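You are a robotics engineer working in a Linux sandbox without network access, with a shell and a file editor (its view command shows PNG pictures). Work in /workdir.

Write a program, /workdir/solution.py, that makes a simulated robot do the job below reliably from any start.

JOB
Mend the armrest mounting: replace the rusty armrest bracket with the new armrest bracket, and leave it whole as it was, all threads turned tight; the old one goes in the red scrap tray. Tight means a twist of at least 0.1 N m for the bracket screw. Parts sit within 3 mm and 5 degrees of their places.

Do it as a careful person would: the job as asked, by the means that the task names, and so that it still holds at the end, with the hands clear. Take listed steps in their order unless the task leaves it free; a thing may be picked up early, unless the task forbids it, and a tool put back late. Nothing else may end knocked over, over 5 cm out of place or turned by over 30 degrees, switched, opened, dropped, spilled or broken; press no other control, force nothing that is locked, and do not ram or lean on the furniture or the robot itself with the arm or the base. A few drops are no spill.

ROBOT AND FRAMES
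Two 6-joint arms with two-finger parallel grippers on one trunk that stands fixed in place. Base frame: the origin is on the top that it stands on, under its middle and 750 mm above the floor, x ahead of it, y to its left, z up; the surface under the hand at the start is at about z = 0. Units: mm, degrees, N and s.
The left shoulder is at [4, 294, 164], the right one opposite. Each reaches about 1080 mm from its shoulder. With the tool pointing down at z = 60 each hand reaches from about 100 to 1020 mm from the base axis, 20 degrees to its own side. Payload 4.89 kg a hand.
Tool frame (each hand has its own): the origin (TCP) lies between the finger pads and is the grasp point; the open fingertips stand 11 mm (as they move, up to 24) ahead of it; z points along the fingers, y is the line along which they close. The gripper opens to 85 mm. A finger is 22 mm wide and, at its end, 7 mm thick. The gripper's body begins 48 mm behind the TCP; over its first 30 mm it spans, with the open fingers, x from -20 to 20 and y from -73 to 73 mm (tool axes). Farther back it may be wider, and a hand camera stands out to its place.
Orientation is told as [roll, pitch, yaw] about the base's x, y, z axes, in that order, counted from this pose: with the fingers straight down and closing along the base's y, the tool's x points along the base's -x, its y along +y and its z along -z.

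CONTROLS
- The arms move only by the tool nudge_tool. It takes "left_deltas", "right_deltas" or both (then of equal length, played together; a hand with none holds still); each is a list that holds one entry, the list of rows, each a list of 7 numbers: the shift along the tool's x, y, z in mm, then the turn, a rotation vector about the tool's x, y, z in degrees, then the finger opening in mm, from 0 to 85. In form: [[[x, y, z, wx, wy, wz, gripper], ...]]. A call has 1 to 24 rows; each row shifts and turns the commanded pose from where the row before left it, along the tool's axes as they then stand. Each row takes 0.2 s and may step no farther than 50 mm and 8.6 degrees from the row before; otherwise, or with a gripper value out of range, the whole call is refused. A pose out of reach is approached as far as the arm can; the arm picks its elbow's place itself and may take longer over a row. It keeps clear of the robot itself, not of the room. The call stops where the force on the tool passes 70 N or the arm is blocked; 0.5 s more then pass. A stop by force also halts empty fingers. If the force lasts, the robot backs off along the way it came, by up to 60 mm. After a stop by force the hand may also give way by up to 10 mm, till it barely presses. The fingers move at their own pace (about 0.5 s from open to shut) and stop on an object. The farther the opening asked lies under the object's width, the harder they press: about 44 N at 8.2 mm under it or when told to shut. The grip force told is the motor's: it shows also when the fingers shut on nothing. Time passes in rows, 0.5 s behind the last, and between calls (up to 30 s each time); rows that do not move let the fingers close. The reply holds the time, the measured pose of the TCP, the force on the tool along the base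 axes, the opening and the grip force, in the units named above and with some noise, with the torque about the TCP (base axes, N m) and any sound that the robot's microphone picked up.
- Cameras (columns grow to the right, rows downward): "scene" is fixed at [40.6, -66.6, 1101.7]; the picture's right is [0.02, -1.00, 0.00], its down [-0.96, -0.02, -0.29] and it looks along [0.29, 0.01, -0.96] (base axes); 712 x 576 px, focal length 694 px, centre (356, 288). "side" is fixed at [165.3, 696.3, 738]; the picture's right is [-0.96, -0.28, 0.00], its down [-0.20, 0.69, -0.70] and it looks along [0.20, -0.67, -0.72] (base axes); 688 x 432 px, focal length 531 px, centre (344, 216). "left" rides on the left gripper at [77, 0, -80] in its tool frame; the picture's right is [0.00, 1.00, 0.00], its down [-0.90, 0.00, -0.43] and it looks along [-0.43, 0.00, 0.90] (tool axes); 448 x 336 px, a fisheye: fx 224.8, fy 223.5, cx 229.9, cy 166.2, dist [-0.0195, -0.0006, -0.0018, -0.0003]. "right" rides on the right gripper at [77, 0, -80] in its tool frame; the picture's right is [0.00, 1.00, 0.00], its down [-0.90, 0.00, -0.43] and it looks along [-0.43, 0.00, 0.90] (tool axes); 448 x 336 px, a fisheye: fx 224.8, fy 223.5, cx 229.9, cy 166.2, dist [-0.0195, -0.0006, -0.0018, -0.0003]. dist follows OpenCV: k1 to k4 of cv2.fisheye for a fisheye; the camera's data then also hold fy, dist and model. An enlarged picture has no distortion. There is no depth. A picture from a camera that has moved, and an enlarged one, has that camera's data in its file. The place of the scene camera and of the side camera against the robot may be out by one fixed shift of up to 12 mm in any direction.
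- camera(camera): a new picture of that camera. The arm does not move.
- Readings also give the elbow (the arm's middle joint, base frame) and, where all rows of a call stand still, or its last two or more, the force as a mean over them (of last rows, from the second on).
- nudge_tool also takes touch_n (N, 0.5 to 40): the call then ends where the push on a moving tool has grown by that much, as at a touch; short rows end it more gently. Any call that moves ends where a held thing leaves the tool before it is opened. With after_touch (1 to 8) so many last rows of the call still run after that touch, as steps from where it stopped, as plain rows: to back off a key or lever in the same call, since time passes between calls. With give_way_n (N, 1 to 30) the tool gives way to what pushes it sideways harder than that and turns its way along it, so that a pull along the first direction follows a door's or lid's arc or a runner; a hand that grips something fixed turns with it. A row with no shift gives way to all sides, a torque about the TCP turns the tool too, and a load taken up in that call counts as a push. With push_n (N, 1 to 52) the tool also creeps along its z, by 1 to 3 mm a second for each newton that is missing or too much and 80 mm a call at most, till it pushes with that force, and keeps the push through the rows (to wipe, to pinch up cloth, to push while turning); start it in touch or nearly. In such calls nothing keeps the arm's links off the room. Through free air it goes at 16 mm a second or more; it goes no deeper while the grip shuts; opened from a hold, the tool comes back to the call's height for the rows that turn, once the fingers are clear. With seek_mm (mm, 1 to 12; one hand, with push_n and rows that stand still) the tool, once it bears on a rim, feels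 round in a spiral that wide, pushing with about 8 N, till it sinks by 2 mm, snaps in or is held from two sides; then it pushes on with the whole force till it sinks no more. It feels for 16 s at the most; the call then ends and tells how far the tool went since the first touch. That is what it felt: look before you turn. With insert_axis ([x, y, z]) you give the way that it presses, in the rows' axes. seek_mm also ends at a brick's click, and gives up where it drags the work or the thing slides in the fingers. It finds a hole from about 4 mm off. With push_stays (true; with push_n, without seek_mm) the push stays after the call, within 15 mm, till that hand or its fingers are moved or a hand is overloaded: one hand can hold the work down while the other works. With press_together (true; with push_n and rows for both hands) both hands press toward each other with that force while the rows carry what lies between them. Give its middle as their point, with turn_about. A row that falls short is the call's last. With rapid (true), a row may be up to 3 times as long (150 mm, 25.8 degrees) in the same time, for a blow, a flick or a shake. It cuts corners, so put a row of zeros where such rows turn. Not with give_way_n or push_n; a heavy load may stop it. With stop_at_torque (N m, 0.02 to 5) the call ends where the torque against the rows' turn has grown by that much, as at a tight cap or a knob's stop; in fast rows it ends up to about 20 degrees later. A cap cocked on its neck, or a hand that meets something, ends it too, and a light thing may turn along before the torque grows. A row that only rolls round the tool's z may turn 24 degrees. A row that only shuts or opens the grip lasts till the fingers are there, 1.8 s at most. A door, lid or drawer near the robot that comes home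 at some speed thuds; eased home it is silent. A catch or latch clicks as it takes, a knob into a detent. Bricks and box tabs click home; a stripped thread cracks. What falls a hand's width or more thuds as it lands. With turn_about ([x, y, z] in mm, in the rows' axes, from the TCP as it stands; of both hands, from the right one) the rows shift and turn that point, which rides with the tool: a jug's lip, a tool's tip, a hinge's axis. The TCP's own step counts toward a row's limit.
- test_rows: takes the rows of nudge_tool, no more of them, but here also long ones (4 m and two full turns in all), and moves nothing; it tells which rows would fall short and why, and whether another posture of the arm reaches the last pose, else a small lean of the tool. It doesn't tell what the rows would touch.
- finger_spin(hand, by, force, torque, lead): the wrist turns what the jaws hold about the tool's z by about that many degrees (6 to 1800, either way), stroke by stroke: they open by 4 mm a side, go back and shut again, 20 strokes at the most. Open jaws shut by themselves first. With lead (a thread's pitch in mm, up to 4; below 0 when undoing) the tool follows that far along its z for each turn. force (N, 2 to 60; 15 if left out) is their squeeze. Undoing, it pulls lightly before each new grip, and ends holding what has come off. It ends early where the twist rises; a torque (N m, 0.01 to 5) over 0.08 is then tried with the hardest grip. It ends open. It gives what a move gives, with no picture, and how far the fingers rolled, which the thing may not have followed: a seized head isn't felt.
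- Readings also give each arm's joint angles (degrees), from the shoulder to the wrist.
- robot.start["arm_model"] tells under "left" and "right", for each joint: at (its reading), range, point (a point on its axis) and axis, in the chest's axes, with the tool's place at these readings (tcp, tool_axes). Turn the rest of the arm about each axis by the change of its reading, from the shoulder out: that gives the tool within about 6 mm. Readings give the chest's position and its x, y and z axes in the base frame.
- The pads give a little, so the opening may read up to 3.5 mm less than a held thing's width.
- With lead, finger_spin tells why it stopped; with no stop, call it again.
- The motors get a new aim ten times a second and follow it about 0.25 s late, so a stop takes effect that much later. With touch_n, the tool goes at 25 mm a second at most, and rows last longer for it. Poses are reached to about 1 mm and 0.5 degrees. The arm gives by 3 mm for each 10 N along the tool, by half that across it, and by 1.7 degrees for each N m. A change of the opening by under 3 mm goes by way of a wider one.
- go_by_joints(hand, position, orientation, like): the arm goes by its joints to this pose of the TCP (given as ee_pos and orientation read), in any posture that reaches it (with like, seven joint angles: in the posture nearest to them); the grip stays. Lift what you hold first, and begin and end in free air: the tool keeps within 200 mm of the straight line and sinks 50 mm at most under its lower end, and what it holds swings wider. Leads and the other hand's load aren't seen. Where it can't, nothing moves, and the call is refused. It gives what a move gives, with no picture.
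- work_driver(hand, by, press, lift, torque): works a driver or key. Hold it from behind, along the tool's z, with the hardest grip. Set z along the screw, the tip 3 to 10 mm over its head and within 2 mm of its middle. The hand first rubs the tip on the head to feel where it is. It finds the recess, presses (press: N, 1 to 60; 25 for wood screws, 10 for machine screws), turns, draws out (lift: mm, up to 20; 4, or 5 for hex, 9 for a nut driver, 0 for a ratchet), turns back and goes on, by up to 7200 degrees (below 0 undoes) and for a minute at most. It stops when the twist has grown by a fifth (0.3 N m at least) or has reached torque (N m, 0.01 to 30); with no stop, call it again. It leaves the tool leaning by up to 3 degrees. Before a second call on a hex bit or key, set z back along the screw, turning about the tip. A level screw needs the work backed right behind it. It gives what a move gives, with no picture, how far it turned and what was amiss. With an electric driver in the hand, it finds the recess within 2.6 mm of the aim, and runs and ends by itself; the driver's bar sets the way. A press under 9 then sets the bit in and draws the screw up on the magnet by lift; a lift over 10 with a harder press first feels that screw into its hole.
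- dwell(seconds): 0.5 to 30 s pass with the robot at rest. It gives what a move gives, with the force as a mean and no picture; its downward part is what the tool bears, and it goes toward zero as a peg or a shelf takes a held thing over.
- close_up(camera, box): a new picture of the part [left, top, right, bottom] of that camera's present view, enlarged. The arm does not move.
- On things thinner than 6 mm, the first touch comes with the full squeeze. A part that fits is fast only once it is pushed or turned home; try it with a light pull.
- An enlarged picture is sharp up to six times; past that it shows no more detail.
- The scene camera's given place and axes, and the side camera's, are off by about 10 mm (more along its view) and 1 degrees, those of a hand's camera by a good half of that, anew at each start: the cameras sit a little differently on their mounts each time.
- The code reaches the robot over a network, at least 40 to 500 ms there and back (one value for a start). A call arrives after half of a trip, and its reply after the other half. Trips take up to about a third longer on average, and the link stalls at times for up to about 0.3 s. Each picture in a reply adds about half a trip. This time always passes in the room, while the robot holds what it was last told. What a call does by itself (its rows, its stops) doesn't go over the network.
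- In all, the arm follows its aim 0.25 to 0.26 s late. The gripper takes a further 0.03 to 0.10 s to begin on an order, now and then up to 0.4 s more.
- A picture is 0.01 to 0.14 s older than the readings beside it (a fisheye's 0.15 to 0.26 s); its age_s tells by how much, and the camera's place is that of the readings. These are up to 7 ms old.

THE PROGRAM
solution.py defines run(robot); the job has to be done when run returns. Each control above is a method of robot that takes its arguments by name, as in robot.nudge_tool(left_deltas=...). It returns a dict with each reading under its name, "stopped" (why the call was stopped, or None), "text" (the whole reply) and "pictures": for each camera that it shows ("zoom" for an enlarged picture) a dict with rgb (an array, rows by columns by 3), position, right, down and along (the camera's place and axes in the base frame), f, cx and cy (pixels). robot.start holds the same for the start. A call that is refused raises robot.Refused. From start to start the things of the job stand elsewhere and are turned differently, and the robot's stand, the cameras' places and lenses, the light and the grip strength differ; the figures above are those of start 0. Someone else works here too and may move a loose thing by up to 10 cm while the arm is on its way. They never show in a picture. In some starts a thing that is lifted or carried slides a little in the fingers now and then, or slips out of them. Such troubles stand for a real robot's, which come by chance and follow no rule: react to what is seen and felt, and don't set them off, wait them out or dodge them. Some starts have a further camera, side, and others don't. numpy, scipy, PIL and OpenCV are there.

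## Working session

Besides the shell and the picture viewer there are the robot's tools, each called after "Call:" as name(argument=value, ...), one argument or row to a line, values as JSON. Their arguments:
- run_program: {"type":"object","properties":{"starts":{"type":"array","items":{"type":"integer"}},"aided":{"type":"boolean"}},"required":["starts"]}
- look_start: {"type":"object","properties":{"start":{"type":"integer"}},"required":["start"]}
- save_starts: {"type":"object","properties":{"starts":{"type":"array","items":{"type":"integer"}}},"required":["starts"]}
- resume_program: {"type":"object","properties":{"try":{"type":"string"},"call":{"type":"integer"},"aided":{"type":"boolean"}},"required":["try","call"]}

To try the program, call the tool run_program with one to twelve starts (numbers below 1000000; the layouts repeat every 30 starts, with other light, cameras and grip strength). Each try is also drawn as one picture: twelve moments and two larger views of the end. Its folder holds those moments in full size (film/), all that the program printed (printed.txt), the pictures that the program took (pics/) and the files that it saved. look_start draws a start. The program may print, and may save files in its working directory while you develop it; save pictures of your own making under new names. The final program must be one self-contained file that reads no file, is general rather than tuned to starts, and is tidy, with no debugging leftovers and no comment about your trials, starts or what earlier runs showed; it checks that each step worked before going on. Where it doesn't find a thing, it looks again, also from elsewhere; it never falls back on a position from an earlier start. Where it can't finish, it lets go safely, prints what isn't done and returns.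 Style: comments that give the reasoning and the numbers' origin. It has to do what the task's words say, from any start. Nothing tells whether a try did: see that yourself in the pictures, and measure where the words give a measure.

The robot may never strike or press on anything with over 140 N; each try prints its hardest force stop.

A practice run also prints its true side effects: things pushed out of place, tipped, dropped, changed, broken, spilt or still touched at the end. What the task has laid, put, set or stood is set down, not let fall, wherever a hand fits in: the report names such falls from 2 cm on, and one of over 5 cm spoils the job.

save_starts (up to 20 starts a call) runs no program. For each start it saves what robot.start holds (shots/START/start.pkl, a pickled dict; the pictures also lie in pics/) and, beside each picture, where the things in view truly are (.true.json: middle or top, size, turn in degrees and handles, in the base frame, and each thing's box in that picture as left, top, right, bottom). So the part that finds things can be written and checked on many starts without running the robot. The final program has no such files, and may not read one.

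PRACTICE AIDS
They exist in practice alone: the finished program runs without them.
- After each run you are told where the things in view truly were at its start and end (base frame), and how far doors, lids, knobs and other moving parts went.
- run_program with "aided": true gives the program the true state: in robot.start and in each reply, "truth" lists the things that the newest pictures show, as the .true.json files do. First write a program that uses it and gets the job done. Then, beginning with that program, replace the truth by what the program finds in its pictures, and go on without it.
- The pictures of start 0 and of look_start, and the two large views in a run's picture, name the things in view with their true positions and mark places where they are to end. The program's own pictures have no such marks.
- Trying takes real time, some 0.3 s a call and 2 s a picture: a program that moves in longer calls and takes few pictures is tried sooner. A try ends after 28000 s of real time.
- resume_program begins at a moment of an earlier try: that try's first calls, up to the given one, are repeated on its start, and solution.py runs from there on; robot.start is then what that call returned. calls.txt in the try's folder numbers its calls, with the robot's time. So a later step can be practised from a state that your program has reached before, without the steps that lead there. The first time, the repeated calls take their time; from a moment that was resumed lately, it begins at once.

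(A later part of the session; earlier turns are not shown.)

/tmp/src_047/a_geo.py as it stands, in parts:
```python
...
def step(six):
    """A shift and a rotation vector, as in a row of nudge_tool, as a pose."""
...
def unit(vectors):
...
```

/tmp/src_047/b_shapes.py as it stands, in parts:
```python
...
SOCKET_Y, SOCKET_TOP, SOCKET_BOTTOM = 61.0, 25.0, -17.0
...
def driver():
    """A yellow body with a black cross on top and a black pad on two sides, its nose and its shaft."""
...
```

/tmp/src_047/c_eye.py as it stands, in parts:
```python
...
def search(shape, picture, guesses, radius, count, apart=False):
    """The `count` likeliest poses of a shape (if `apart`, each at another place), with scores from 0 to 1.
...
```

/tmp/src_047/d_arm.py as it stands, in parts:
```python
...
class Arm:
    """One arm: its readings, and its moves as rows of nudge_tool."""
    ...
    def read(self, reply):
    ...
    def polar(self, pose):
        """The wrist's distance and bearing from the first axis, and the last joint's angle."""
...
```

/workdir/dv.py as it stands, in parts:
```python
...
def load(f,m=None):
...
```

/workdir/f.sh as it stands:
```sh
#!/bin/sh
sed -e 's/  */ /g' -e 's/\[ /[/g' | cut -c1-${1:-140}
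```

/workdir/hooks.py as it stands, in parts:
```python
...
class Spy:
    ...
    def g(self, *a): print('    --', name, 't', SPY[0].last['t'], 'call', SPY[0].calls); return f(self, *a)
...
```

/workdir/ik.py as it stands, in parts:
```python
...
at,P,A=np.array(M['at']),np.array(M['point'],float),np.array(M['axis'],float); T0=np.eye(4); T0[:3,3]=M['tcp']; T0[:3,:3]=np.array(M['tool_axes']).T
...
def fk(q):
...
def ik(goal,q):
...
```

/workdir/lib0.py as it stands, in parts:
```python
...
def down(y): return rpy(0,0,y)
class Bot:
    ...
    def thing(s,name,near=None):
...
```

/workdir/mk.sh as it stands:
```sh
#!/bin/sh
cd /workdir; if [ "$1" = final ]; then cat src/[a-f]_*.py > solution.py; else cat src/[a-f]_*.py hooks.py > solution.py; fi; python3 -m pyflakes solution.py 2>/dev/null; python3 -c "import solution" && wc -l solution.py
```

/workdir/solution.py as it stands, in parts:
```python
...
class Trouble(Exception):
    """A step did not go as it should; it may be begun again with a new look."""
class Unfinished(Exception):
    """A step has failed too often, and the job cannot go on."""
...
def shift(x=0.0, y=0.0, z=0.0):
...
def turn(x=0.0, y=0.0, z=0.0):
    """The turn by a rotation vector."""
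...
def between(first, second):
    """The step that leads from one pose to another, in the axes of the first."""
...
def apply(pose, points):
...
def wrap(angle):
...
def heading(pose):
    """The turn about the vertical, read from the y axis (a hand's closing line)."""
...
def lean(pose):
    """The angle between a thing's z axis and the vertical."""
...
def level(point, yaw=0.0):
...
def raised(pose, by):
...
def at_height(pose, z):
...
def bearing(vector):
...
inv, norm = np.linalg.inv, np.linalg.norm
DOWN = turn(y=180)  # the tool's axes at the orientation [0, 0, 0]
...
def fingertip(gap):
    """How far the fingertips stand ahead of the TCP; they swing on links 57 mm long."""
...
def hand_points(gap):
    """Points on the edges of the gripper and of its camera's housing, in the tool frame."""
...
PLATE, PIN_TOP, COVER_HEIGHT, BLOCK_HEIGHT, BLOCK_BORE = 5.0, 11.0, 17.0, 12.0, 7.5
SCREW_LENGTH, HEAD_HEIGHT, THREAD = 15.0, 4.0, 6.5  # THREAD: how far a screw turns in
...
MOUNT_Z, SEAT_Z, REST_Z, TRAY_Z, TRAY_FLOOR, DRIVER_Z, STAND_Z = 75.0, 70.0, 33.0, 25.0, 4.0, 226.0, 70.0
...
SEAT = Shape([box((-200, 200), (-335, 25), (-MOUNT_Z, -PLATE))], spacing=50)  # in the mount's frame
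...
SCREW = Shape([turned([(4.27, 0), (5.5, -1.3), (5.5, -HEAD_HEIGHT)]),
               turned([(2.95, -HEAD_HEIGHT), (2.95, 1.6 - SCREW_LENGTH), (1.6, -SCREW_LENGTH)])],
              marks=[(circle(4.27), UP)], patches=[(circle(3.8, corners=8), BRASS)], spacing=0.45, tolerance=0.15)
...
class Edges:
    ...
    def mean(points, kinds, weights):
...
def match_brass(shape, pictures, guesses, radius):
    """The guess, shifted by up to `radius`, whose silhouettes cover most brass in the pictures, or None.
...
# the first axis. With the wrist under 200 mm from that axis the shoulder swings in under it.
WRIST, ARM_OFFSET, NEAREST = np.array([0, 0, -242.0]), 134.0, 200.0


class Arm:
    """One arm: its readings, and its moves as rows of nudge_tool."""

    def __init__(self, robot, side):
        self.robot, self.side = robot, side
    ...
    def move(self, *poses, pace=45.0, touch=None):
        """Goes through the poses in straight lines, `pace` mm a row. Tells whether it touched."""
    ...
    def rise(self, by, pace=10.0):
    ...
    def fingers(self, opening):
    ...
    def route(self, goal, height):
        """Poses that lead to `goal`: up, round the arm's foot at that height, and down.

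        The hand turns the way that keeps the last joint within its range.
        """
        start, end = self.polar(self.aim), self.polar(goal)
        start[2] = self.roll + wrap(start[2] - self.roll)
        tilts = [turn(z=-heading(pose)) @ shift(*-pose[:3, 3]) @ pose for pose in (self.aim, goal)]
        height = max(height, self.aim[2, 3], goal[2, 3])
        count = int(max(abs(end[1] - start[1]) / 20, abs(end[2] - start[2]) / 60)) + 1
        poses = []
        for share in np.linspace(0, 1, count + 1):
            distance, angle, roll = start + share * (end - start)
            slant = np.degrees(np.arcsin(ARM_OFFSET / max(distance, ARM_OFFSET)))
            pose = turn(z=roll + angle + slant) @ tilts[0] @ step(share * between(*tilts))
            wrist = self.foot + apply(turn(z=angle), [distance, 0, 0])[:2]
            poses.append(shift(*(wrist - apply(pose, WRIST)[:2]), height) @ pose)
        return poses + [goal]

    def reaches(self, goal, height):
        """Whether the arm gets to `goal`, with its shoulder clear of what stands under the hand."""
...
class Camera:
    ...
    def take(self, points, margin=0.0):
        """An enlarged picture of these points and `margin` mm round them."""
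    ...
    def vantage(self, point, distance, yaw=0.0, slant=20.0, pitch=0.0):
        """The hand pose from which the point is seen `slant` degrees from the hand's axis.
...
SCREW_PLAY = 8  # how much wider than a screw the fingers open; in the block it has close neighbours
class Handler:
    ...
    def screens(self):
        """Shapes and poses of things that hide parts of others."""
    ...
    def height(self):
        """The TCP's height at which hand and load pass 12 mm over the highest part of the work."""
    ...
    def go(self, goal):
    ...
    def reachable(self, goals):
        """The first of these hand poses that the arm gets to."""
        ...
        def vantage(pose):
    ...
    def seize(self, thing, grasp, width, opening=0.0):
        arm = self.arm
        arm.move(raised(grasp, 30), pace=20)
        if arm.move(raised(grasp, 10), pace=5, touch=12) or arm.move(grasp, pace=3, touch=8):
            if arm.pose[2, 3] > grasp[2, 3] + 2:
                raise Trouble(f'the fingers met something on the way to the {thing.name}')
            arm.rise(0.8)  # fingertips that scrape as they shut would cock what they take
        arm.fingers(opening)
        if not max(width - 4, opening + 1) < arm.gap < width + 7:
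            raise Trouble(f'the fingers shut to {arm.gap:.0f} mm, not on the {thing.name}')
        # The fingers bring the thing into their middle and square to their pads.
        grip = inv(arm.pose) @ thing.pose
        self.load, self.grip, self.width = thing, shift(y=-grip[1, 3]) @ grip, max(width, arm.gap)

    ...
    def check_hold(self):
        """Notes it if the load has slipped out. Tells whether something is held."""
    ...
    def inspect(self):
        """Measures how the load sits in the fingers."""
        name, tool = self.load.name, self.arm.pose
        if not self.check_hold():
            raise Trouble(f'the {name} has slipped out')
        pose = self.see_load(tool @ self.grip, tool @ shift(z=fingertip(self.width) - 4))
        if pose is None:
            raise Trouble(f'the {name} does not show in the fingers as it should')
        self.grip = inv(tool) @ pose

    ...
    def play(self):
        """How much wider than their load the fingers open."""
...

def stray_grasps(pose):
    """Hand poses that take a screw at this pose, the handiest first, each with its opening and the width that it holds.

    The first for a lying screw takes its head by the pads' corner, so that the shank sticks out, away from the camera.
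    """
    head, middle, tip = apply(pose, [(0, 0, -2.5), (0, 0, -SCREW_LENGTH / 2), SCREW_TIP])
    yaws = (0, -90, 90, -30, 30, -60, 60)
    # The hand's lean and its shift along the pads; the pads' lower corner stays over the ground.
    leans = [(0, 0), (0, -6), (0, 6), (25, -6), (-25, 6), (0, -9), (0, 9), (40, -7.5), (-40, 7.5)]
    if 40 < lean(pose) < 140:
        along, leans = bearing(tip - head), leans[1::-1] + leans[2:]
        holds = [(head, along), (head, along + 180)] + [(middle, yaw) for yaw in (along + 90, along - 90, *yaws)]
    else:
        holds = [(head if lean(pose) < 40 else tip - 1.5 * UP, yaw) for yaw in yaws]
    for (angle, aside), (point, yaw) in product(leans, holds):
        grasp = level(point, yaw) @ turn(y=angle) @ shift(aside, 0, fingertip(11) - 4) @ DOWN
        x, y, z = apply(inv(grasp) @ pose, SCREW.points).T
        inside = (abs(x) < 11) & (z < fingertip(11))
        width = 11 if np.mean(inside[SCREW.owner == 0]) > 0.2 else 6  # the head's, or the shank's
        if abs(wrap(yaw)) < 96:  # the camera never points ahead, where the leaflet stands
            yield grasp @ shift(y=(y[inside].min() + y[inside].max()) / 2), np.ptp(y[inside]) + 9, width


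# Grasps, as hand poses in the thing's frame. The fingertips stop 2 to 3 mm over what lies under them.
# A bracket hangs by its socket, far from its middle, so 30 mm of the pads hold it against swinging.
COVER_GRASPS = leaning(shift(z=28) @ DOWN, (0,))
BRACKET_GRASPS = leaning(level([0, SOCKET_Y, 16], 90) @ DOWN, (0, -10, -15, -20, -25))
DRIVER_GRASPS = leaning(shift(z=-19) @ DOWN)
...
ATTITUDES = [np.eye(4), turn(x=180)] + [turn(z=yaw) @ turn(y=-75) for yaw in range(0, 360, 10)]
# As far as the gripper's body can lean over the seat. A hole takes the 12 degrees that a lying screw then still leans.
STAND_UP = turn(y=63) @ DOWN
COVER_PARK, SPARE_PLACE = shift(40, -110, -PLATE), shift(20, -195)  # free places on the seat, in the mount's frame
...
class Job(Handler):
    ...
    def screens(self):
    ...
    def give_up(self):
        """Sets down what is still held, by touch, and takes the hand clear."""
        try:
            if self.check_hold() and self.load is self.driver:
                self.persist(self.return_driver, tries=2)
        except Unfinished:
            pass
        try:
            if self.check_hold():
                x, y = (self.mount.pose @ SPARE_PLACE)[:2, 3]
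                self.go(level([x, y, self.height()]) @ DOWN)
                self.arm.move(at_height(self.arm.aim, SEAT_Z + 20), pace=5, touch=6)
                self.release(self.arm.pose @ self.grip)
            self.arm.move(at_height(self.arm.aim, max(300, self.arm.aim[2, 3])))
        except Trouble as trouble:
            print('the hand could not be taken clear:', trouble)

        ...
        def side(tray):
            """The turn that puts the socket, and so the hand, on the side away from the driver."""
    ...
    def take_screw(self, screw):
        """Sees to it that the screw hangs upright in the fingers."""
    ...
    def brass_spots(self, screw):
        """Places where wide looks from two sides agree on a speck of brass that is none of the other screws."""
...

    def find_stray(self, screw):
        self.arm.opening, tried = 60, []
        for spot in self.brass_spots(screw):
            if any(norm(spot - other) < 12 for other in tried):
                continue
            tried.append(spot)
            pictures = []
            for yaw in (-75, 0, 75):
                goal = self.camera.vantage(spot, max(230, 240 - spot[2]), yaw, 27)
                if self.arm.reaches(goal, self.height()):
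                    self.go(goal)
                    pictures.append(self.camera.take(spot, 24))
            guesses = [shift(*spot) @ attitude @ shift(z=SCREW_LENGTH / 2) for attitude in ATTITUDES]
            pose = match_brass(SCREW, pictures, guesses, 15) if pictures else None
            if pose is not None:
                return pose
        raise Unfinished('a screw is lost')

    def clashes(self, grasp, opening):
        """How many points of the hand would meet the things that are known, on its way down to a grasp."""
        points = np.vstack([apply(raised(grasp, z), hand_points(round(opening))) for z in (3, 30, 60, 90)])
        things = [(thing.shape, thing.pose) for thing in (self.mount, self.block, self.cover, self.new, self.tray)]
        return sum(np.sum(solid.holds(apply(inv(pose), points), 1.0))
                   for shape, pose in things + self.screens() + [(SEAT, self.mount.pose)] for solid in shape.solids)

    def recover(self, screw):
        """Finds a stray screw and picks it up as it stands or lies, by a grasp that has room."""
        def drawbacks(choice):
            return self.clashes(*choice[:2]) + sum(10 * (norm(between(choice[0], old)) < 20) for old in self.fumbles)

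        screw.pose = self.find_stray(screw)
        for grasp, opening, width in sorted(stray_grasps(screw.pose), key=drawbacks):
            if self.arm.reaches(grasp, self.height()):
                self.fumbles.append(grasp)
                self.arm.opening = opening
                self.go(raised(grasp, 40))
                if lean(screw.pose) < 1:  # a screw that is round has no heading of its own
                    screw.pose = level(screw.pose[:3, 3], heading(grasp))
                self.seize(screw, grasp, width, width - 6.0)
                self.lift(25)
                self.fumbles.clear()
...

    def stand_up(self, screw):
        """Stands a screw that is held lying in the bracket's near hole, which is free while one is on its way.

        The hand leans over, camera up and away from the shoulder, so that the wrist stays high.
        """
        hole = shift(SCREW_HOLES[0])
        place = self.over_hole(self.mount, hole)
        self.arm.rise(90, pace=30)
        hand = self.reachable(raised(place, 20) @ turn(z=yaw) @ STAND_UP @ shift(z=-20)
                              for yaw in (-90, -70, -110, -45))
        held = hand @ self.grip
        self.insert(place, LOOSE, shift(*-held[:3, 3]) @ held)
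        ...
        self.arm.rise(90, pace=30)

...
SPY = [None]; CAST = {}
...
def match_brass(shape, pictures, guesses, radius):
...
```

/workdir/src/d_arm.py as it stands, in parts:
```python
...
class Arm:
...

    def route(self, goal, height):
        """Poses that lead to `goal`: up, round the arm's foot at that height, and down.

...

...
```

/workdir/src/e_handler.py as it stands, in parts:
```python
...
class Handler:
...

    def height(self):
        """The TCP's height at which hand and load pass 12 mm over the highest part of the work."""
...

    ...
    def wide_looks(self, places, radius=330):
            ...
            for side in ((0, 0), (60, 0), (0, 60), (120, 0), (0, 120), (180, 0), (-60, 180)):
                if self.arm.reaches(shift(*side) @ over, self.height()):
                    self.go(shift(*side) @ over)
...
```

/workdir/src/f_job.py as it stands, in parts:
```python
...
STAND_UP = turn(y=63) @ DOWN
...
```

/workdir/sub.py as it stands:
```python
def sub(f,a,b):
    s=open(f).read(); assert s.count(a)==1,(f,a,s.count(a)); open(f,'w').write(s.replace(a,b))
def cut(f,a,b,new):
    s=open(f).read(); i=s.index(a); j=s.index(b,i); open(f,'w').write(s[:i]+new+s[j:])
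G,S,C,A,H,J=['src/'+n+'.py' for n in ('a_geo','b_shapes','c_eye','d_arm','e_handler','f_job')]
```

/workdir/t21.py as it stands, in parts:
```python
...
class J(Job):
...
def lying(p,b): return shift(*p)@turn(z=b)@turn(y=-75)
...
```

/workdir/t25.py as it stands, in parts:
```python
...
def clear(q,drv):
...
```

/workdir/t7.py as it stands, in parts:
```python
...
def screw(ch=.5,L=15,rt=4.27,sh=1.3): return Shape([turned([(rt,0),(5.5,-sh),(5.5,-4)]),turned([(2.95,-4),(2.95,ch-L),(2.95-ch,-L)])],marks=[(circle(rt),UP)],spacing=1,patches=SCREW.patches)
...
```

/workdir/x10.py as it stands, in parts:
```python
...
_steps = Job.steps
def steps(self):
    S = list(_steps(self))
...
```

```bash
cd /workdir; python3 - <<'E'
import pickle,glob,numpy as np,re
for r in ('025_start4','025_start7','027_start14','040_start34','040_start36','044_start130'):
    L=open(f'runs/{r}/dev.txt').read().split('\n'); i=[k for k,l in enumerate(L) if 'left the tool' in l or 'held thing left' in l][0]
    stop=[l for l in L[:i+1] if 'STOP' in l][-1]; grip=[l for l in L[:i] if ' grip ' in l][-1]
    t0=float(re.search(r't ([\d.]+)',stop).group(1)); seen=set(); seat=None
    for f in sorted(glob.glob(f'runs/{r}/p[0-9]*.pkl')):
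        d=pickle.load(open(f,'rb'))
        for t in d.get('truth') or []:
            if t['name']=='typist seat': seat=np.array(t['centre'])+[0,155,-43]
            if t0<d['last']['t']<t0+60 and t['name']=='bracket screw' and seat is not None and t['centre'][1]>-290: seen.add((*((np.array(t['centre'])-seat)/3).round().astype(int).__mul__(3).tolist(),round(t['tilt'],-1)))
    print(r,re.sub(' +',' ',grip)[:50],'|',re.sub(' +',' ',stop)[:45],seat,[s for s in seen if not (abs(s[1])<4 and s[3]<20)])
E
echo; for s in 0 8; do echo == $s; sed -n '/dropped 0/,/screw 3 taken/p' runs/049_start$s/dev.txt | grep -E 'dropped|BRASS|--|trouble|grip|done' | ./f.sh 120; done
```

```text
025_start4  grip t 141.0 [405.5, 5.7, 286.6] [0.1, 0.2, 0.0]  |  STOP t 200.9 [444.1, 324.5, 243.1] [0.5, 0.0 [405.   5.   0.] []
025_start7  grip t 303.8 [339.9, 5.8, 100.5] [-0.1, 0.1, -0.2 |  STOP t 305.8 [339.6, 6.9, 115.5] [0.2, 0.2,  [405.   7.   0.] []
027_start14  grip t 266.8 [415.8, 138.0, 37.2] [-0.1, -0.2, 0. |  STOP t 275.3 [415.8, 138.2, 68.7] [-0.1, 0.3 [355. -45.   0.] []
040_start34  grip t 209.7 [340.3, 5.6, 104.3] [-0.3, 0.0, -0.1 |  STOP t 216.2 [495.3, 225.1, 131.1] [-0.1, 0. [405.   5.   0.] [(84, 207, 3, 70)]
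040_start36  grip t 259.4 [337.9, -44.7, 100.7] [-0.1, -0.2, - |  STOP t 261.0 [338.1, -44.5, 110.7] [0.2, -0. [405. -45.   0.] []
044_start130  grip t 300.7 [470.9, -94.2, 105.1] [-0.3, 0.2, -0 |  STOP t 307.4 [392.3, -114.0, 134.6] [0.3, -1 [405. -95.   0.] [(105, 57, 3, 70), (-30, 9, 84, 120), (45, 120, 3, 70)]

== 0
 dropped 0 451 71
done: drop [t 218, call 142]
 -- recover t 217.8 call 142
 p041 BRASS OK [434.5 74.5 5.9] tilt 75 to -10 err [1.6 -0.7 -0.1] tilt 75
 grip t 245.9 [430.9, 75.6, 25.7] [-0.1, 0.1, -9.9] F [0.5, -0.6, -0.7] T [0.01, -0.01, -0.01] gap 10.6 
 -- stand_up t 248.5 call 165
 grip t 281.0 [340.3, -94.1, 104.5] [-0.2, 0.0, 0.0] F [0.5, -1.1, -0.4] T [-0.06, 0.05, 0.02] gap 10.8 
done: screw 1 taken out [t 299, call 199]
 grip t 310.2 [406.2, -94.1, 103.3] [0.1, -0.3, -0.1] F [0.5, -0.8, -0.4] T [0.02, -0.03, 0.03] gap 10.8 
 dropped 1 425 35
done: drop [t 318, call 212]
 -- recover t 317.9 call 212
 p055 BRASS OK [424.1 33.4 15.3] tilt 0 to -180 err [1.1 -0.6 -0.2] tilt 0
 grip t 347.1 [420.6, 39.3, 35.1] [0.0, 0.1, -60.1] F [0.4, 0.3, 0.5] T [0.02, -0.01, -0.01] gap 10.7 
done: screw 2 taken out [t 366, call 246]
 grip t 376.9 [471.8, -94.8, 105.0] [0.1, 0.0, 0.2] F [0.1, 0.6, -0.5] T [0.01, -0.01, 0.0] gap 10.7 
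 dropped 2 425 -80
done: drop [t 384, call 259]
 -- recover t 383.9 call 259
 p065 BRASS OK [426.5 -79.1 90.5] tilt 0 to -180 err [1.5 -1.1 0. ] tilt 0
 grip t 414.9 [426.3, -78.3, 109.3] [0.4, -0.1, -89.9] F [0.4, 0.7, 0.1] T [0.01, 0.01, 0.02] gap 10.5 
done: screw 3 taken out [t 434, call 294]
== 8
 dropped 0 454 136
done: drop [t 224, call 139]
 -- recover t 224.4 call 139
 p038 BRASS NONE [251.5 126.6 95.2] tilt 0 to -180 
 p041 BRASS NONE [251.5 144.6 96.1] tilt 0 to -180 
 p044 BRASS NONE [229.6 124.2 22.6] tilt 0 to -180 
 p047 BRASS NONE [230.3 145.2 26.9] tilt 0 to -180 
 p050 BRASS OK [282.2 46.2 -4.8] tilt 75 to 170 
trouble: the fingers met something on the way to the screw [t 310, call 195]
 -- recover t 313.0 call 197
 p055 BRASS OK [434.7 139.1 6.2] tilt 75 to -10 err [-0.2 -0.2 0.3] tilt 74
 grip t 342.3 [448.4, 137.9, 24.3] [0.2, -0.1, 0.0] F [1.1, 2.6, 3.0] T [0.01, 0.01, 0.01] gap 10.7 
 -- lay_out t 345.0 call 220
 -- recover t 356.7 call 225
 p060 BRASS OK [361.5 -241. 75.9] tilt 75 to -10 err [0.6 -1.2 -0. ] tilt 74
 grip t 386.3 [358.3, -240.3, 95.7] [-0.1, -0.1, -9.7] F [-0.2, -0.7, 0.4] T [-0.03, -0.02, 0.0] gap 11.0 
 -- stand_up t 389.1 call 248
 grip t 422.9 [289.3, -45.3, 104.4] [0.5, 0.1, -0.4] F [1.3, 3.9, 1.2] T [0.08, -0.02, -0.05] gap 10.4 
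done: screw 1 taken out [t 443, call 282]
 grip t 455.0 [355.3, -45.2, 103.7] [-0.5, -0.3, -0.1] F [-0.1, -0.4, -0.1] T [-0.04, 0.01, 0.02] gap 10.7 
 dropped 1 371 88
done: drop [t 463, call 295]
 -- recover t 462.6 call 295
 p074 BRASS OK [373.7 59.1 -0. ] tilt 180 to 90 
 grip t 490.1 [374.1, 62.5, 34.6] [0.2, 24.9, 90.1] F [0.5, -0.4, -0.4] T [-0.01, -0.03, -0.05] gap 4.8 
 -- lay_out t 493.0 call 318
 -- recover t 509.1 call 325
 p079 BRASS OK [378. -254.2 70.7] tilt 180 to 90 err [0. -1.2 0.2] tilt 180
 grip t 539.4 [378.2, -254.6, 104.2] [0.0, 0.4, -0.1] F [-0.8, -0.9, -0.2] T [0.0, -0.01, 0.0] gap 5.0 
 -- lay_out t 542.4 call 348
 -- recover t 554.6 call 354
 p084 BRASS OK [387.6 -238.1 71.2] tilt 180 to 90 err [-0.4 -1.1 0.7] tilt 180
 grip t 584.3 [387.0, -237.9, 105.4] [-0.1, 0.0, -0.4] F [-0.5, 0.0, 0.5] T [0.03, 0.0, -0.01] gap 4.4 
 -- lay_out t 587.3 call 377
trouble: stopped in row 2 (left hand): the held thing left the tool; the commanded pose is now the measured one [t 592, 
 -- recover t 594.8 call 382
 p089 BRASS OK [375.3 -241.7 70.7] tilt 180 to 90 err [0.3 -0.7 0.2] tilt 180
 grip t 624.9 [375.2, -242.1, 104.6] [-0.2, 0.1, 0.2] F [0.6, -0.1, -0.1] T [-0.01, -0.01, -0.03] gap 4.9 
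 -- lay_out t 627.8 call 405
 -- recover t 640.6 call 411
 p094 BRASS OK [387.8 -238.1 70.5] tilt 180 to 90 err [-0.2 -0.1 -0. ] tilt 180
 grip t 670.9 [387.6, -238.2, 103.6] [-0.5, -0.1, -0.2] F [1.1, 0.3, 0.2] T [0.01, -0.01, -0.01] gap 4.7 
 -- lay_out t 673.9 call 434
trouble: stopped in row 1 (left hand): the held thing left the tool; the commanded pose is now the measured one [t 675, 
 -- recover t 677.8 call 438
 p099 BRASS OK [388.5 -238.9 70.9] tilt 180 to 90 err [0.5 -0.9 0.4] tilt 180
 grip t 706.2 [389.3, -239.0, 104.6] [-0.2, 0.0, 0.0] F [-0.3, 0.5, -0.2] T [0.02, 0.01, 0.01] gap 4.9 
 -- lay_out t 709.1 call 461
 -- recover t 721.9 call 467
 p104 BRASS OK [386.8 -236.9 70.6] tilt 180 to 90 err [-0.2 -0.9 0.1] tilt 180
 grip t 752.8 [386.8, -237.2, 104.5] [0.3, 0.0, -0.2] F [0.4, -0.8, 0.7] T [0.03, -0.03, 0.0] gap 4.7 
 -- lay_out t 755.8 call 490
 -- recover t 768.1 call 496
 p109 BRASS OK [388.4 -237.9 70.5] tilt 180 to 90 err [0.4 -0.9 0. ] tilt 180
 grip t 797.6 [388.4, -238.3, 104.3] [-0.4, 0.0, 0.0] F [0.6, 0.2, 0.7] T [0.01, -0.04, -0.02] gap 4.7 
 -- lay_out t 800.5 call 519
 -- recover t 813.4 call 525
 p114 BRASS OK [388. -238.2 70.8] tilt 180 to 90 err [0. -1.2 0.3] tilt 180
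 grip t 843.9 [387.4, -237.9, 104.6] [-0.3, 0.1, 0.3] F [0.0, 0.9, -0.3] T [-0.01, 0.0, -0.02] gap 4.8 
 -- lay_out t 846.7 call 548
 -- recover t 859.5 call 554
 p119 BRASS OK [388.4 -238.7 70.9] tilt 180 to 90 err [0.4 -0.7 0.4] tilt 180
 grip t 889.9 [388.2, -239.6, 104.3] [-0.3, 0.1, -0.2] F [-0.2, -0.5, 0.9] T [0.0, 0.03, 0.0] gap 4.9 
 -- lay_out t 892.8 call 577
trouble: the screw has not come upright [t 905, call 583]
 -- recover t 908.1 call 585
 p124 BRASS OK [387.7 -238.6 71.1] tilt 180 to 90 err [-0.3 -0.6 0.6] tilt 180
 grip t 938.3 [388.0, -238.5, 105.0] [-0.2, 0.2, 0.2] F [0.5, 0.5, -0.1] T [-0.02, -0.01, 0.03] gap 4.6 
 -- lay_out t 941.2 call 608
 -- recover t 953.8 call 614
 p129 BRASS OK [388. -237.6 70.6] tilt 180 to 90 err [-0. -0.6 0.1] tilt 180
 grip t 983.4 [387.8, -238.5, 105.0] [0.1, 0.0, -0.1] F [-0.1, -0.8, 0.6] T [-0.01, -0.01, -0.06] gap 4.1 
 -- lay_out t 986.4 call 637
 -- recover t 998.7 call 643
 p134 BRASS OK [383.5 -237.6 76.3] tilt 75 to 20 err [0.3 -0.1 0.3] tilt 74
 grip t 1027.8 [380.3, -238.6, 95.8] [0.0, 0.0, 20.4] F [0.2, 0.0, 0.6] T [-0.02, -0.05, 0.0] gap 10.7 
 -- stand_up t 1030.7 call 666
 grip t 1064.7 [288.9, -45.0, 104.7] [0.2, 0.4, -0.2] F [0.7, 3.4, 0.8] T [0.03, 0.0, -0.03] gap 10.4 
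done: screw 2 taken out [t 1084, call 699]
 grip t 1095.6 [421.0, -45.3, 104.7] [0.2, 0.2, -0.1] F [-0.2, -0.2, -0.4] T [0.0, -0.01, -0.01] gap 10.6 
 dropped 2 354 -37
done: drop [t 1103, call 712]
 -- recover t 1103.0 call 712
 p148 BRASS OK [353.4 -37.5 90.5] tilt 0 to -180 err [0.4 -0.5 0. ] tilt 0
 grip t 1132.2 [353.3, -37.8, 108.5] [0.0, 0.1, -0.1] F [0.2, 0.5, -0.2] T [0.01, 0.02, -0.02] gap 10.8 
done: screw 3 taken out [t 1149, call 746]
```

```bash
cd /workdir; cat > e9.py <<'E'
from sub import *
# 1. the route keeps under what the stretched arm can reach
sub(A,"""WRIST, ARM_OFFSET, NEAREST = np.array([0, 0, -242.0]), 134.0, 200.0
""","""WRIST, ARM_OFFSET, NEAREST = np.array([0, 0, -242.0]), 134.0, 200.0


def ceiling(distance):
    \"\"\"How high the TCP gets with the wrist this far out: the shoulder's height, 790 mm of arm, a level link.\"\"\"
    return 164 + np.sqrt(max(790 ** 2 - (distance - 110) ** 2, 0)) + WRIST[2]
""")
sub(A,"""        \"\"\"Poses that lead to `goal`: up, round the arm's foot at that height, and down.
""","""        \"\"\"Poses that lead to `goal`: up, round the arm's foot at that height or more, and down.
""")
sub(A,"        height = max(height, self.aim[2, 3], goal[2, 3])\n","        top = max(self.aim[2, 3], goal[2, 3])\n")
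sub(A,"apply(pose, WRIST)[:2]), height) @ pose)","apply(pose, WRIST)[:2]), max(height, min(top, ceiling(distance)))) @ pose)")
# 2. guarded approach along the fingers
sub(H,"""        arm = self.arm
        arm.move(raised(grasp, 30), pace=20)
        if arm.move(raised(grasp, 10), pace=5, touch=12) or arm.move(grasp, pace=3, touch=8):
            if arm.pose[2, 3] > grasp[2, 3] + 2:
""","""        \"\"\"Comes to a grasp along the fingers, feeling its way, and shuts them.\"\"\"
        arm = self.arm
        stages = (30, 5, 12), (10, 5, 12), (0, 3, 8)  # how far off, mm a row, N
        if any(arm.move(grasp @ shift(z=-off), pace=pace, touch=force) for off, pace, force in stages):
            if between(arm.pose, grasp)[2] > 2:
""")
sub(H,"""            if not self.check_hold():
                self.arm.fingers(max(self.arm.gap, self.width + self.play()))
            self.arm.rise(30 if self.load else 60)
""","""            if self.check_hold():
                self.arm.rise(30)
            else:
                self.arm.fingers(max(self.arm.gap, self.width + self.play()))
                self.arm.move(self.arm.aim @ shift(z=-60), pace=10)
""")
cut(J,"def stray_grasps(pose):","# Grasps, as hand poses",'''def stray_grasps(pose):
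    """Hand poses that take a screw at this pose, the handiest first, each with its opening and the width that it holds.

    The first for a lying screw takes its head by the pads' corner, so that the shank sticks out, away from the camera.
    The first for one that stands on its head leans, so that leaning the other way lays it on its side.
    """
    head, middle, shank = apply(pose, [(0, 0, -2.5), (0, 0, -SCREW_LENGTH / 2), (0, 0, 3 - SCREW_LENGTH)])
    yaws = (0, -90, 90, -30, 30, -60, 60)
    # The hand's lean and its shift along the pads; the pads' lower corner stays over the ground.
    leans = [(0, 0), (0, -6), (0, 6), (25, -6), (-25, 6), (0, -9), (0, 9), (40, -7.5), (-40, 7.5), (55, -8.5)]
    if lean(pose) < 40:
        holds = [(head, yaw) for yaw in yaws]
    elif lean(pose) > 140:
        holds, leans = [(shank, yaw) for yaw in yaws], [(-30, 0)] + leans
    else:
        along, leans = bearing(shank - head), leans[1::-1] + leans[2:]
        holds = [(head, along), (head, along + 180)] + [(middle, yaw) for yaw in (along + 90, along - 90, *yaws)]
    for (angle, aside), (point, yaw) in product(leans, holds):
        grasp = level(point, yaw) @ turn(y=angle) @ shift(aside, 0, fingertip(11) - 4) @ DOWN
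        x, y, z = apply(inv(grasp) @ pose, SCREW.points).T
        inside = (abs(x) < 11) & (z < fingertip(11))
        width = 11 if np.mean(inside[SCREW.owner == 0]) > 0.2 else 6  # the head's, or the shank's
        if abs(wrap(yaw)) < 96:  # the camera never points ahead, where the leaflet stands
            yield grasp @ shift(y=(y[inside].min() + y[inside].max()) / 2), np.ptp(y[inside]) + 9, width


''')
cut(J,"    def find_stray(self, screw):","    def stand_up(self, screw):",'''    def find_stray(self, screw):
        self.arm.opening, tried = 60, []
        for spot in self.brass_spots(screw):
            if any(norm(spot - other) < 12 for other in tried):
                continue
            tried.append(spot)
            pictures = []
            for yaw in (-75, 0, 75):
                goal = self.camera.vantage(spot, max(230, 240 - spot[2]), yaw, 27)
                if self.arm.reaches(goal, self.height()):
                    self.go(goal)
                    pictures.append(self.camera.take(spot, 24))
            guesses = [shift(*spot) @ attitude @ shift(z=SCREW_LENGTH / 2) for attitude in ATTITUDES]
            pose = match_brass(SCREW, pictures, guesses, 15) if pictures else None
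            # Wood mirrored in steel looks like brass, but it does not rest on anything.
            if pose is not None and np.abs(apply(pose, SCREW.points)[:, 2].min() - FLOORS).min() < 3.5:
                return pose
        raise Unfinished('a screw is lost')

    def clashes(self, grasp, opening):
        """How many points of the hand would meet the things that are known, on its way to a grasp."""
        way = [raised(grasp @ shift(z=-off), up) for off, up in ((0, 3), (25, 0), (50, 0), (RUN_IN, 0), (RUN_IN, 35))]
        points = np.vstack([apply(pose, hand_points(round(opening))) for pose in way])
        things = [(thing.shape, thing.pose) for thing in (self.mount, self.block, self.cover, self.new, self.tray)]
        return sum(np.sum(solid.holds(apply(inv(pose), points), 1.0))
                   for shape, pose in things + self.screens() + [(SEAT, self.mount.pose)] for solid in shape.solids)

    def recover(self, screw):
        """Finds a stray screw and picks it up as it stands or lies, by a grasp that has room."""
        def drawbacks(choice):
            return self.clashes(*choice[:2]) + sum(10 * (norm(between(choice[0], old)) < 20) for old in self.fumbles)

        arm, screw.pose = self.arm, self.find_stray(screw)
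        for grasp, opening, width in sorted(stray_grasps(screw.pose), key=drawbacks):
            ready = grasp @ shift(z=-RUN_IN)
            over = at_height(ready, max(ready[2, 3], self.height() + 20))
            if arm.reaches(grasp, self.height()) and arm.reaches(over, self.height()):
                self.fumbles.append(grasp)
                arm.opening = opening
                self.go(over)
                if arm.move(ready, pace=5, touch=12):
                    raise Trouble('the hand met something on the way to the screw')
                if lean(screw.pose) < 1:  # a screw that is round has no heading of its own
                    screw.pose = level(screw.pose[:3, 3], heading(grasp))
                self.seize(screw, grasp, width, width - 6.0)
                arm.move(grasp @ shift(z=-15), pace=3)
                arm.move(ready, pace=10)
                self.fumbles.clear()
                return
        raise Unfinished('a screw lies out of reach')

    def lay_out(self):
        """Lays the screw that is held in the middle of the seat: on its side, its tip away from the robot."""
        def drawbacks(hand):
            tip = -(hand @ self.grip)[:3, 2]
            return round(3 * abs(tip[2] + 0.1)), tip[0] < 0.7 * norm(tip[:2])

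        # Within these leans the gripper's body and its camera stay over the parked cover.
        arm, place = self.arm, raised(self.mount.pose @ SPARE_PLACE, 50)[:3, 3]
        hands = [level(place, yaw) @ turn(y=angle) @ DOWN
                 for angle in (0, 25, -25, 50) for yaw in sorted(range(-150, 121, 30), key=abs)]
        hand = self.reachable(sorted(hands, key=drawbacks))
        self.go(hand)
        arm.move(raised(hand, -35), pace=2, touch=3)
        arm.fingers(self.width + SCREW_PLAY)
        self.load.pose, self.load = arm.pose @ self.grip, None
        arm.rise(50)

''')
sub(J,"""# As far as the gripper's body can lean""","""# What it may rest on: the table, the tray, the block, the bracket on its rest, the seat, the plate, the cover.
FLOORS = np.array([0, TRAY_FLOOR, BLOCK_HEIGHT, REST_Z, SEAT_Z, MOUNT_Z, SEAT_Z + COVER_HEIGHT])
RUN_IN = 75.0  # so far the hand comes along its fingers, which leads in under the bracket's socket
# As far as the gripper's body can lean""")
E
python3 e9.py; ./mk.sh; awk 'length>120' solution.py | grep -v -e SPY -e print | head; cat t21.py
```

```text
1675 solution.py
        s.robot = robot; s.start = robot.start; s.last = robot.start; s.Refused = robot.Refused; s.n = 0; s.calls = 0; s.truth = robot.start.get('truth'); s.tag = ''
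        if 'arm_model' not in s.start: s.start['arm_model'] = dict(left=dict(point=[[60, 420, 0]]), right=dict(point=[[60, -420, 0]]))
                d = dict(p, last={a: b for a, b in s.last.items() if a not in ('pictures', 'truth')}, truth=s.truth, mount=MOUNT[0], cast=CAST[k['camera']], side=k['camera'])
        if (m == 'armrest bracket' and n == 'NEW') or (m == 'rusty armrest bracket' and n in ('RUSTY', 'COVERED')): out.append((c, (0, 25, 4), t))
        if m == 'electric cross screwdriver shaft' and n == 'DRIVER' and t.get('pivot'): out.append((np.array(t['pivot'], float), (0, 0, -220), t))
    LOG.append(dict(n=s.n, shape=n, pose=pose, guesses=guesses, radius=radius, doubt=doubt, screens=[(p, [k for k, v in globals().items() if isinstance(v, Shape) and so in v.solids][:1]) for p, so in picture.screens[5:]]))
    ref = pose if pose is not None else guesses[0]; T = sorted(true_poses(shape), key=lambda o: norm(apply(ref, o[1]) - o[0]))
from dv import *
import time
class J(Job):
    def __init__(s,m,others):
        s.mount=Thing('',RUSTY,[0]); s.mount.pose=level([*m,75]); s.block=Thing('',BLOCK,[0]); s.block.pose=level([m[0]+60,m[1]+185,12],-90)
        s.cover=Thing('',COVER,[0]); s.cover.pose=s.mount.pose@COVER_PARK; s.new=Thing('',NEW,[0]); s.new.pose=level([200,100,33]); s.tray=Thing('',TRAY,[0]); s.tray.pose=level([280,350,25]); s.homes={}
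def lying(p,b): return shift(*p)@turn(z=b)@turn(y=-75)
for name,m,pose in [('8',(355,-45),lying((433.4,142.7,5.9),-20)),('11',(405,-95),lying((435.9,61.5,5.7),50)),('6',(405,-45),lying((451.2,41.8,6),-80)),('1',(405,5),lying((488.5,154.5,5.7),110)),
   ('par',(405,5),lying((443.3,180,5.7),90)),('diag',(405,5),lying((443.3,180,5.7),135)),('wall',(405,5),lying((470,36,5.7),0)),('wall2',(405,5),lying((470,36,5.7),60)),('up',(405,5),level((443,180,15))),('head',(405,5),level((443,180,0))@turn(x=180)),('free',(405,5),lying((420,-190,76),10)),('plate',(405,5),lying((440,-25,76),10))]:
    j=J(m,[]); t=time.time(); G=list(stray_grasps(pose)); C=[j.clashes(*g[:2]) for g in G]; o=np.argsort(C,kind='stable')
    print(name,len(G),'%.1fs'%(time.time()-t),'zero',sum(c==0 for c in C),[ (int(C[k]),round(heading(G[k][0])),round(180-lean(G[k][0])),round(G[k][1]),G[k][2]) for k in o[:4]])
```

```bash
cd /workdir; cat > t28.py <<'E'
exec(open('t21.py').read().split("for name,m,pose")[0])
j=J((405,-95),[]); import time
for y in (32,40,50,60,70,80):
    row=f'y {y}: '
    for x in (-35,-10,10):
        for pose in (lying((405+x,-95+y,5.7),60),lying((405+x,-95+y,5.7),180),level((405+x,-95+y,0))@turn(x=180)):
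            t=time.time(); G=list(stray_grasps(pose)); C=[j.clashes(*g[:2]) for g in G]; k=np.argmin(C)
            row+=f'{C[k]:3d}/{heading(G[k][0]):4.0f}/{180-lean(G[k][0]):2.0f} '
        row+='|'
    print(row,'%.1fs'%(time.time()-t))
E
python3 t28.py; python3 t21.py
```

```text
y 32:  38/  90/55  55/  90/55  75/  90/55 | 38/  90/55  49/  90/55  88/  90/55 | 30/  60/55  55/  90/55  75/  60/55 | 0.2s
y 40:   3/  90/55  18/  90/55  33/  90/55 |  4/  90/55  15/  90/55  34/  90/55 |  2/  90/55  17/  90/55  27/  60/55 | 0.2s
y 50:   0/  90/55   1/  90/55   7/  90/55 |  0/  90/55   1/  90/55   7/  90/55 |  0/  60/55   2/  90/55   3/  60/55 | 0.2s
y 60:   0/  90/55   0/  90/55   2/ -60/30 |  0/  90/55   0/  90/55   3/  90/55 |  0/  60/40   0/  90/55   0/  30/55 | 0.2s
y 70:   0/  90/40   0/  90/40   0/ -30/30 |  0/  90/40   0/  90/40   0/  90/55 |  0/  60/40   0/  90/40   0/  90/55 | 0.2s
y 80:   0/  90/25   0/ -30/25   0/ -90/30 |  0/  90/25   0/  90/40   0/ -90/30 |  0/  90/25   0/  90/40   0/ -90/30 | 0.2s
8 90 0.3s zero 2 [(0, 0, 0, 21, 11), (0, 0, 0, 20, 6), (4, 0, 25, 21, 11), (4, 0, 40, 21, 11)]
11 90 0.2s zero 2 [(0, 0, 0, 24, 11), (0, 0, 0, 24, 11), (4, 0, 25, 24, 11), (4, 0, 40, 24, 11)]
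6 90 0.2s zero 8 [(0, 30, 25, 25, 11), (0, 60, 25, 23, 11), (0, 90, 40, 20, 11), (0, 30, 40, 25, 11)]
1 90 0.2s zero 1 [(0, 0, 0, 25, 11), (6, -30, 0, 23, 11), (6, 0, 40, 25, 11), (6, 0, 55, 25, 11)]
par 100 0.3s zero 2 [(0, 0, 0, 25, 11), (0, 0, 0, 25, 11), (8, 0, 25, 25, 11), (8, 0, 25, 25, 11)]
diag 90 0.2s zero 4 [(0, 0, 0, 24, 11), (0, 0, 25, 24, 11), (0, 0, 0, 24, 11), (0, 0, 40, 24, 11)]
wall 100 0.3s zero 0 [(41, 90, 55, 25, 11), (41, 90, 55, 25, 11), (46, 60, 55, 25, 11), (64, 90, 40, 25, 11)]
wall2 90 0.2s zero 0 [(23, 60, 55, 20, 11), (24, 90, 55, 22, 11), (35, 60, 55, 20, 11), (39, 60, 40, 20, 11)]
up 70 0.2s zero 6 [(0, 0, 25, 20, 11), (0, 0, 25, 20, 11), (0, 0, 0, 20, 11), (0, 0, 40, 20, 11)]
head 77 0.2s zero 7 [(0, 0, 30, 15, 6), (0, 0, 25, 15, 6), (0, 0, 25, 15, 6), (0, 0, 0, 15, 6)]
free 90 0.2s zero 82 [(0, 10, 0, 20, 11), (0, -80, 0, 25, 11), (0, 0, 0, 20, 11), (0, -90, 0, 25, 11)]
plate 90 0.2s zero 4 [(0, 90, 0, 25, 11), (0, -90, 0, 25, 11), (0, 90, 40, 25, 11), (0, -90, 55, 25, 11)]
```

```bash
cd /workdir; cat > e10.py <<'E'
from sub import *
sub(A,'''    def route(self, goal, height):''','''    def wrist_line(self, pose):
        """Points along the level housing, 39 mm in radius, that joins the forearm to the wrist."""
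        across = apply(turn(z=heading(pose) - self.polar(pose)[2]), [0, 1, 0])
        joint = apply(pose, WRIST) + 100 * unit(np.cross(across, pose[:3, 2]))
        return joint + np.outer(np.linspace(0, ARM_OFFSET + 20, 8), across)

    def route(self, goal, height):''')
sub(H,'''    def height(self):''','''    def reaches(self, goal):
        return self.arm.reaches(goal, self.height())

    def height(self):''')
sub(H,"if self.arm.reaches(goal, self.height()):\n                return goal","if self.reaches(goal):\n                return goal")
sub(H,"if self.arm.reaches(shift(*side) @ over, self.height()):","if self.reaches(shift(*side) @ over):")
sub(J,"if self.arm.reaches(goal, self.height()):","if self.reaches(goal):")
sub(J,"if arm.reaches(grasp, self.height()) and arm.reaches(over, self.height()):","if self.reaches(grasp) and self.reaches(over):")
sub(J,'''    def steps(self):''','''    def reaches(self, goal):
        """Also keeps the wrist, which feels no touch, 45 mm from the table and from the two drivers in their stand."""
        line = self.arm.wrist_line(goal)
        if line[0, 2] < 45 + SOCKET_TOP + REST_Z:
            return False
        if self.driver.pose is not None:
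            outside = np.abs(apply(inv(self.driver.pose), line) - [40, 0, -113]) - [61, 21, 113]
            if norm(np.maximum(outside, 0), axis=1).min() < 45:
                return False
        return super().reaches(goal)

    def steps(self):''')
sub(J,"""        if abs(wrap(yaw)) < 96:  # the camera never points ahead, where the leaflet stands
""","""        if abs(wrap(yaw)) < 96 and grasp[0, 2] > -0.45:  # camera and wrist stay back from the leaflet ahead
""")
E
python3 e10.py; cat > t29.py <<'E'
from ik import *
a=Arm.__new__(Arm); a.foot=np.array([60,420.])
def solve(g):
    q=at.copy(); s=fk(q)[0]
    for u in np.linspace(0.1,1,8): q,e=ik(s@step(between(s,g)*u),q)
    return q
for g in (level([400,0,20],90)@turn(y=55)@DOWN, level([400,-90,100],-90)@STAND_UP, level([300,300,37],-80)@DOWN, level([400,100,20],0)@turn(y=-40)@DOWN):
    p=fk(solve(g))[1]; l=a.wrist_line(g); print(p[5].round(),p[4].round(),l[0].round(),l[-1].round())
L=pickle.load(open('layouts.pkl','rb'))
for s in range(30):
    d,m=L[s]['electric cross screwdriver'],L[s]['cross screwdriver']
    if d and m: print(apply(inv(level(d[:3],d[3])),m[:3]).round(),d[3],end='; ')
E
python3 t29.py
```

```text
[308. 221. 127.] [338. 344. 127.] [308. 221. 126.] [345. 370. 126.]
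[ 370. -262.  295.] [ 474. -190.  295.] [ 370. -262.  295.] [ 497. -175.  295.]
[200. 294. 279.] [193. 421. 279.] [200. 294. 279.] [191. 448. 279.]
[179. 152. 151.] [259. 251. 151.] [179. 152. 151.] [276. 272. 151.]
[ 84.  -1. -58.] 15.0; [ 84.  -1. -58.] -1.0; [ 84.  -1. -58.] -7.0; [ 84.  -0. -58.] 1.0; [ 84.  -1. -58.] -11.0; [ 84.  -2. -58.] -1.0; [ 84.  -2. -58.] 3.0; [ 84.   0. -58.] 0.0; [ 84.  -1. -58.] -15.0; [ 84.  -0. -58.] 3.0; [ 79. -19. -58.] 9.0; [ 83.  -1. -58.] 14.0; [ 83.  -1. -58.] 1.0; [ 84.   0. -58.] 8.0; [ 83.  -1. -58.] 3.0; [ 83.  -2. -58.] -4.0; [ 84.  -1. -58.] -1.0; [ 83.  -2. -58.] -3.0; [ 84.  -1. -58.] 5.0; [ 84.  -1. -58.] -6.0; [ 83.  -0. -58.] 14.0; [ 83.  -0. -58.] 5.0; [ 84.  -1. -58.] 3.0; [ 84.  -1. -58.] 8.0; 
```

```bash
cd /workdir; python3 - <<'E'
from sub import *
sub(J,'''        """Also keeps the wrist, which feels no touch, 45 mm from the table and from the two drivers in their stand."""
        line = self.arm.wrist_line(goal)
        if line[0, 2] < 45 + SOCKET_TOP + REST_Z:
            return False
''','''        """Also keeps the wrist, which feels no touch, 45 mm over the new bracket and from both drivers in their stand."""
        line = self.arm.wrist_line(goal)
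        if line[0, 2] < REST_Z + SOCKET_TOP + 45:
            return False
''')
E
cat > x11.py <<'E'

# experiment: drop each screw on its real way, then let the normal step recover it
def drop(self, k):
    if SPY[0].last['t'] > 700: raise Unfinished('enough')
    rng = np.random.default_rng(int(abs(SPY[0].start['left_ee_pos'][0] * 10)) + 7 * k + 1)
    arm = self.arm; s = self.screws[k]; self.take_screw(s); m = self.mount.pose[:3, 3]
    a, b = arm.aim[:2, 3], m[:2] + [90, 185 + 34 * (1 - k)]
    share = (rng.uniform(0.2, 0.45), rng.uniform(0.45, 1.0), rng.uniform(0.02, 0.2))[k]
    x, y = a + share * (b - a)
    self.go(level([x, y, 140], 0) @ DOWN); arm.fingers(19); self.load = None; s.pose = level([x, y, 70]); arm.rise(60, pace=30)
    print('  dropped', k, round(x - m[0]), round(y - m[1]))
_steps = Job.steps
def steps(self):
    S = list(_steps(self))
    yield from S[:6]
    for k in range(3):
        yield 'drop', self.drop, k
        yield S[6 + k]
Job.steps, Job.drop = steps, drop
_recover = Job.recover
def recover(self, s):
    if SPY[0].last['t'] > 900: raise Unfinished('too long')
    return _recover(self, s)
Job.recover = recover
E
./mk.sh; cat x11.py >> solution.py
```

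```text
1695 solution.py
```

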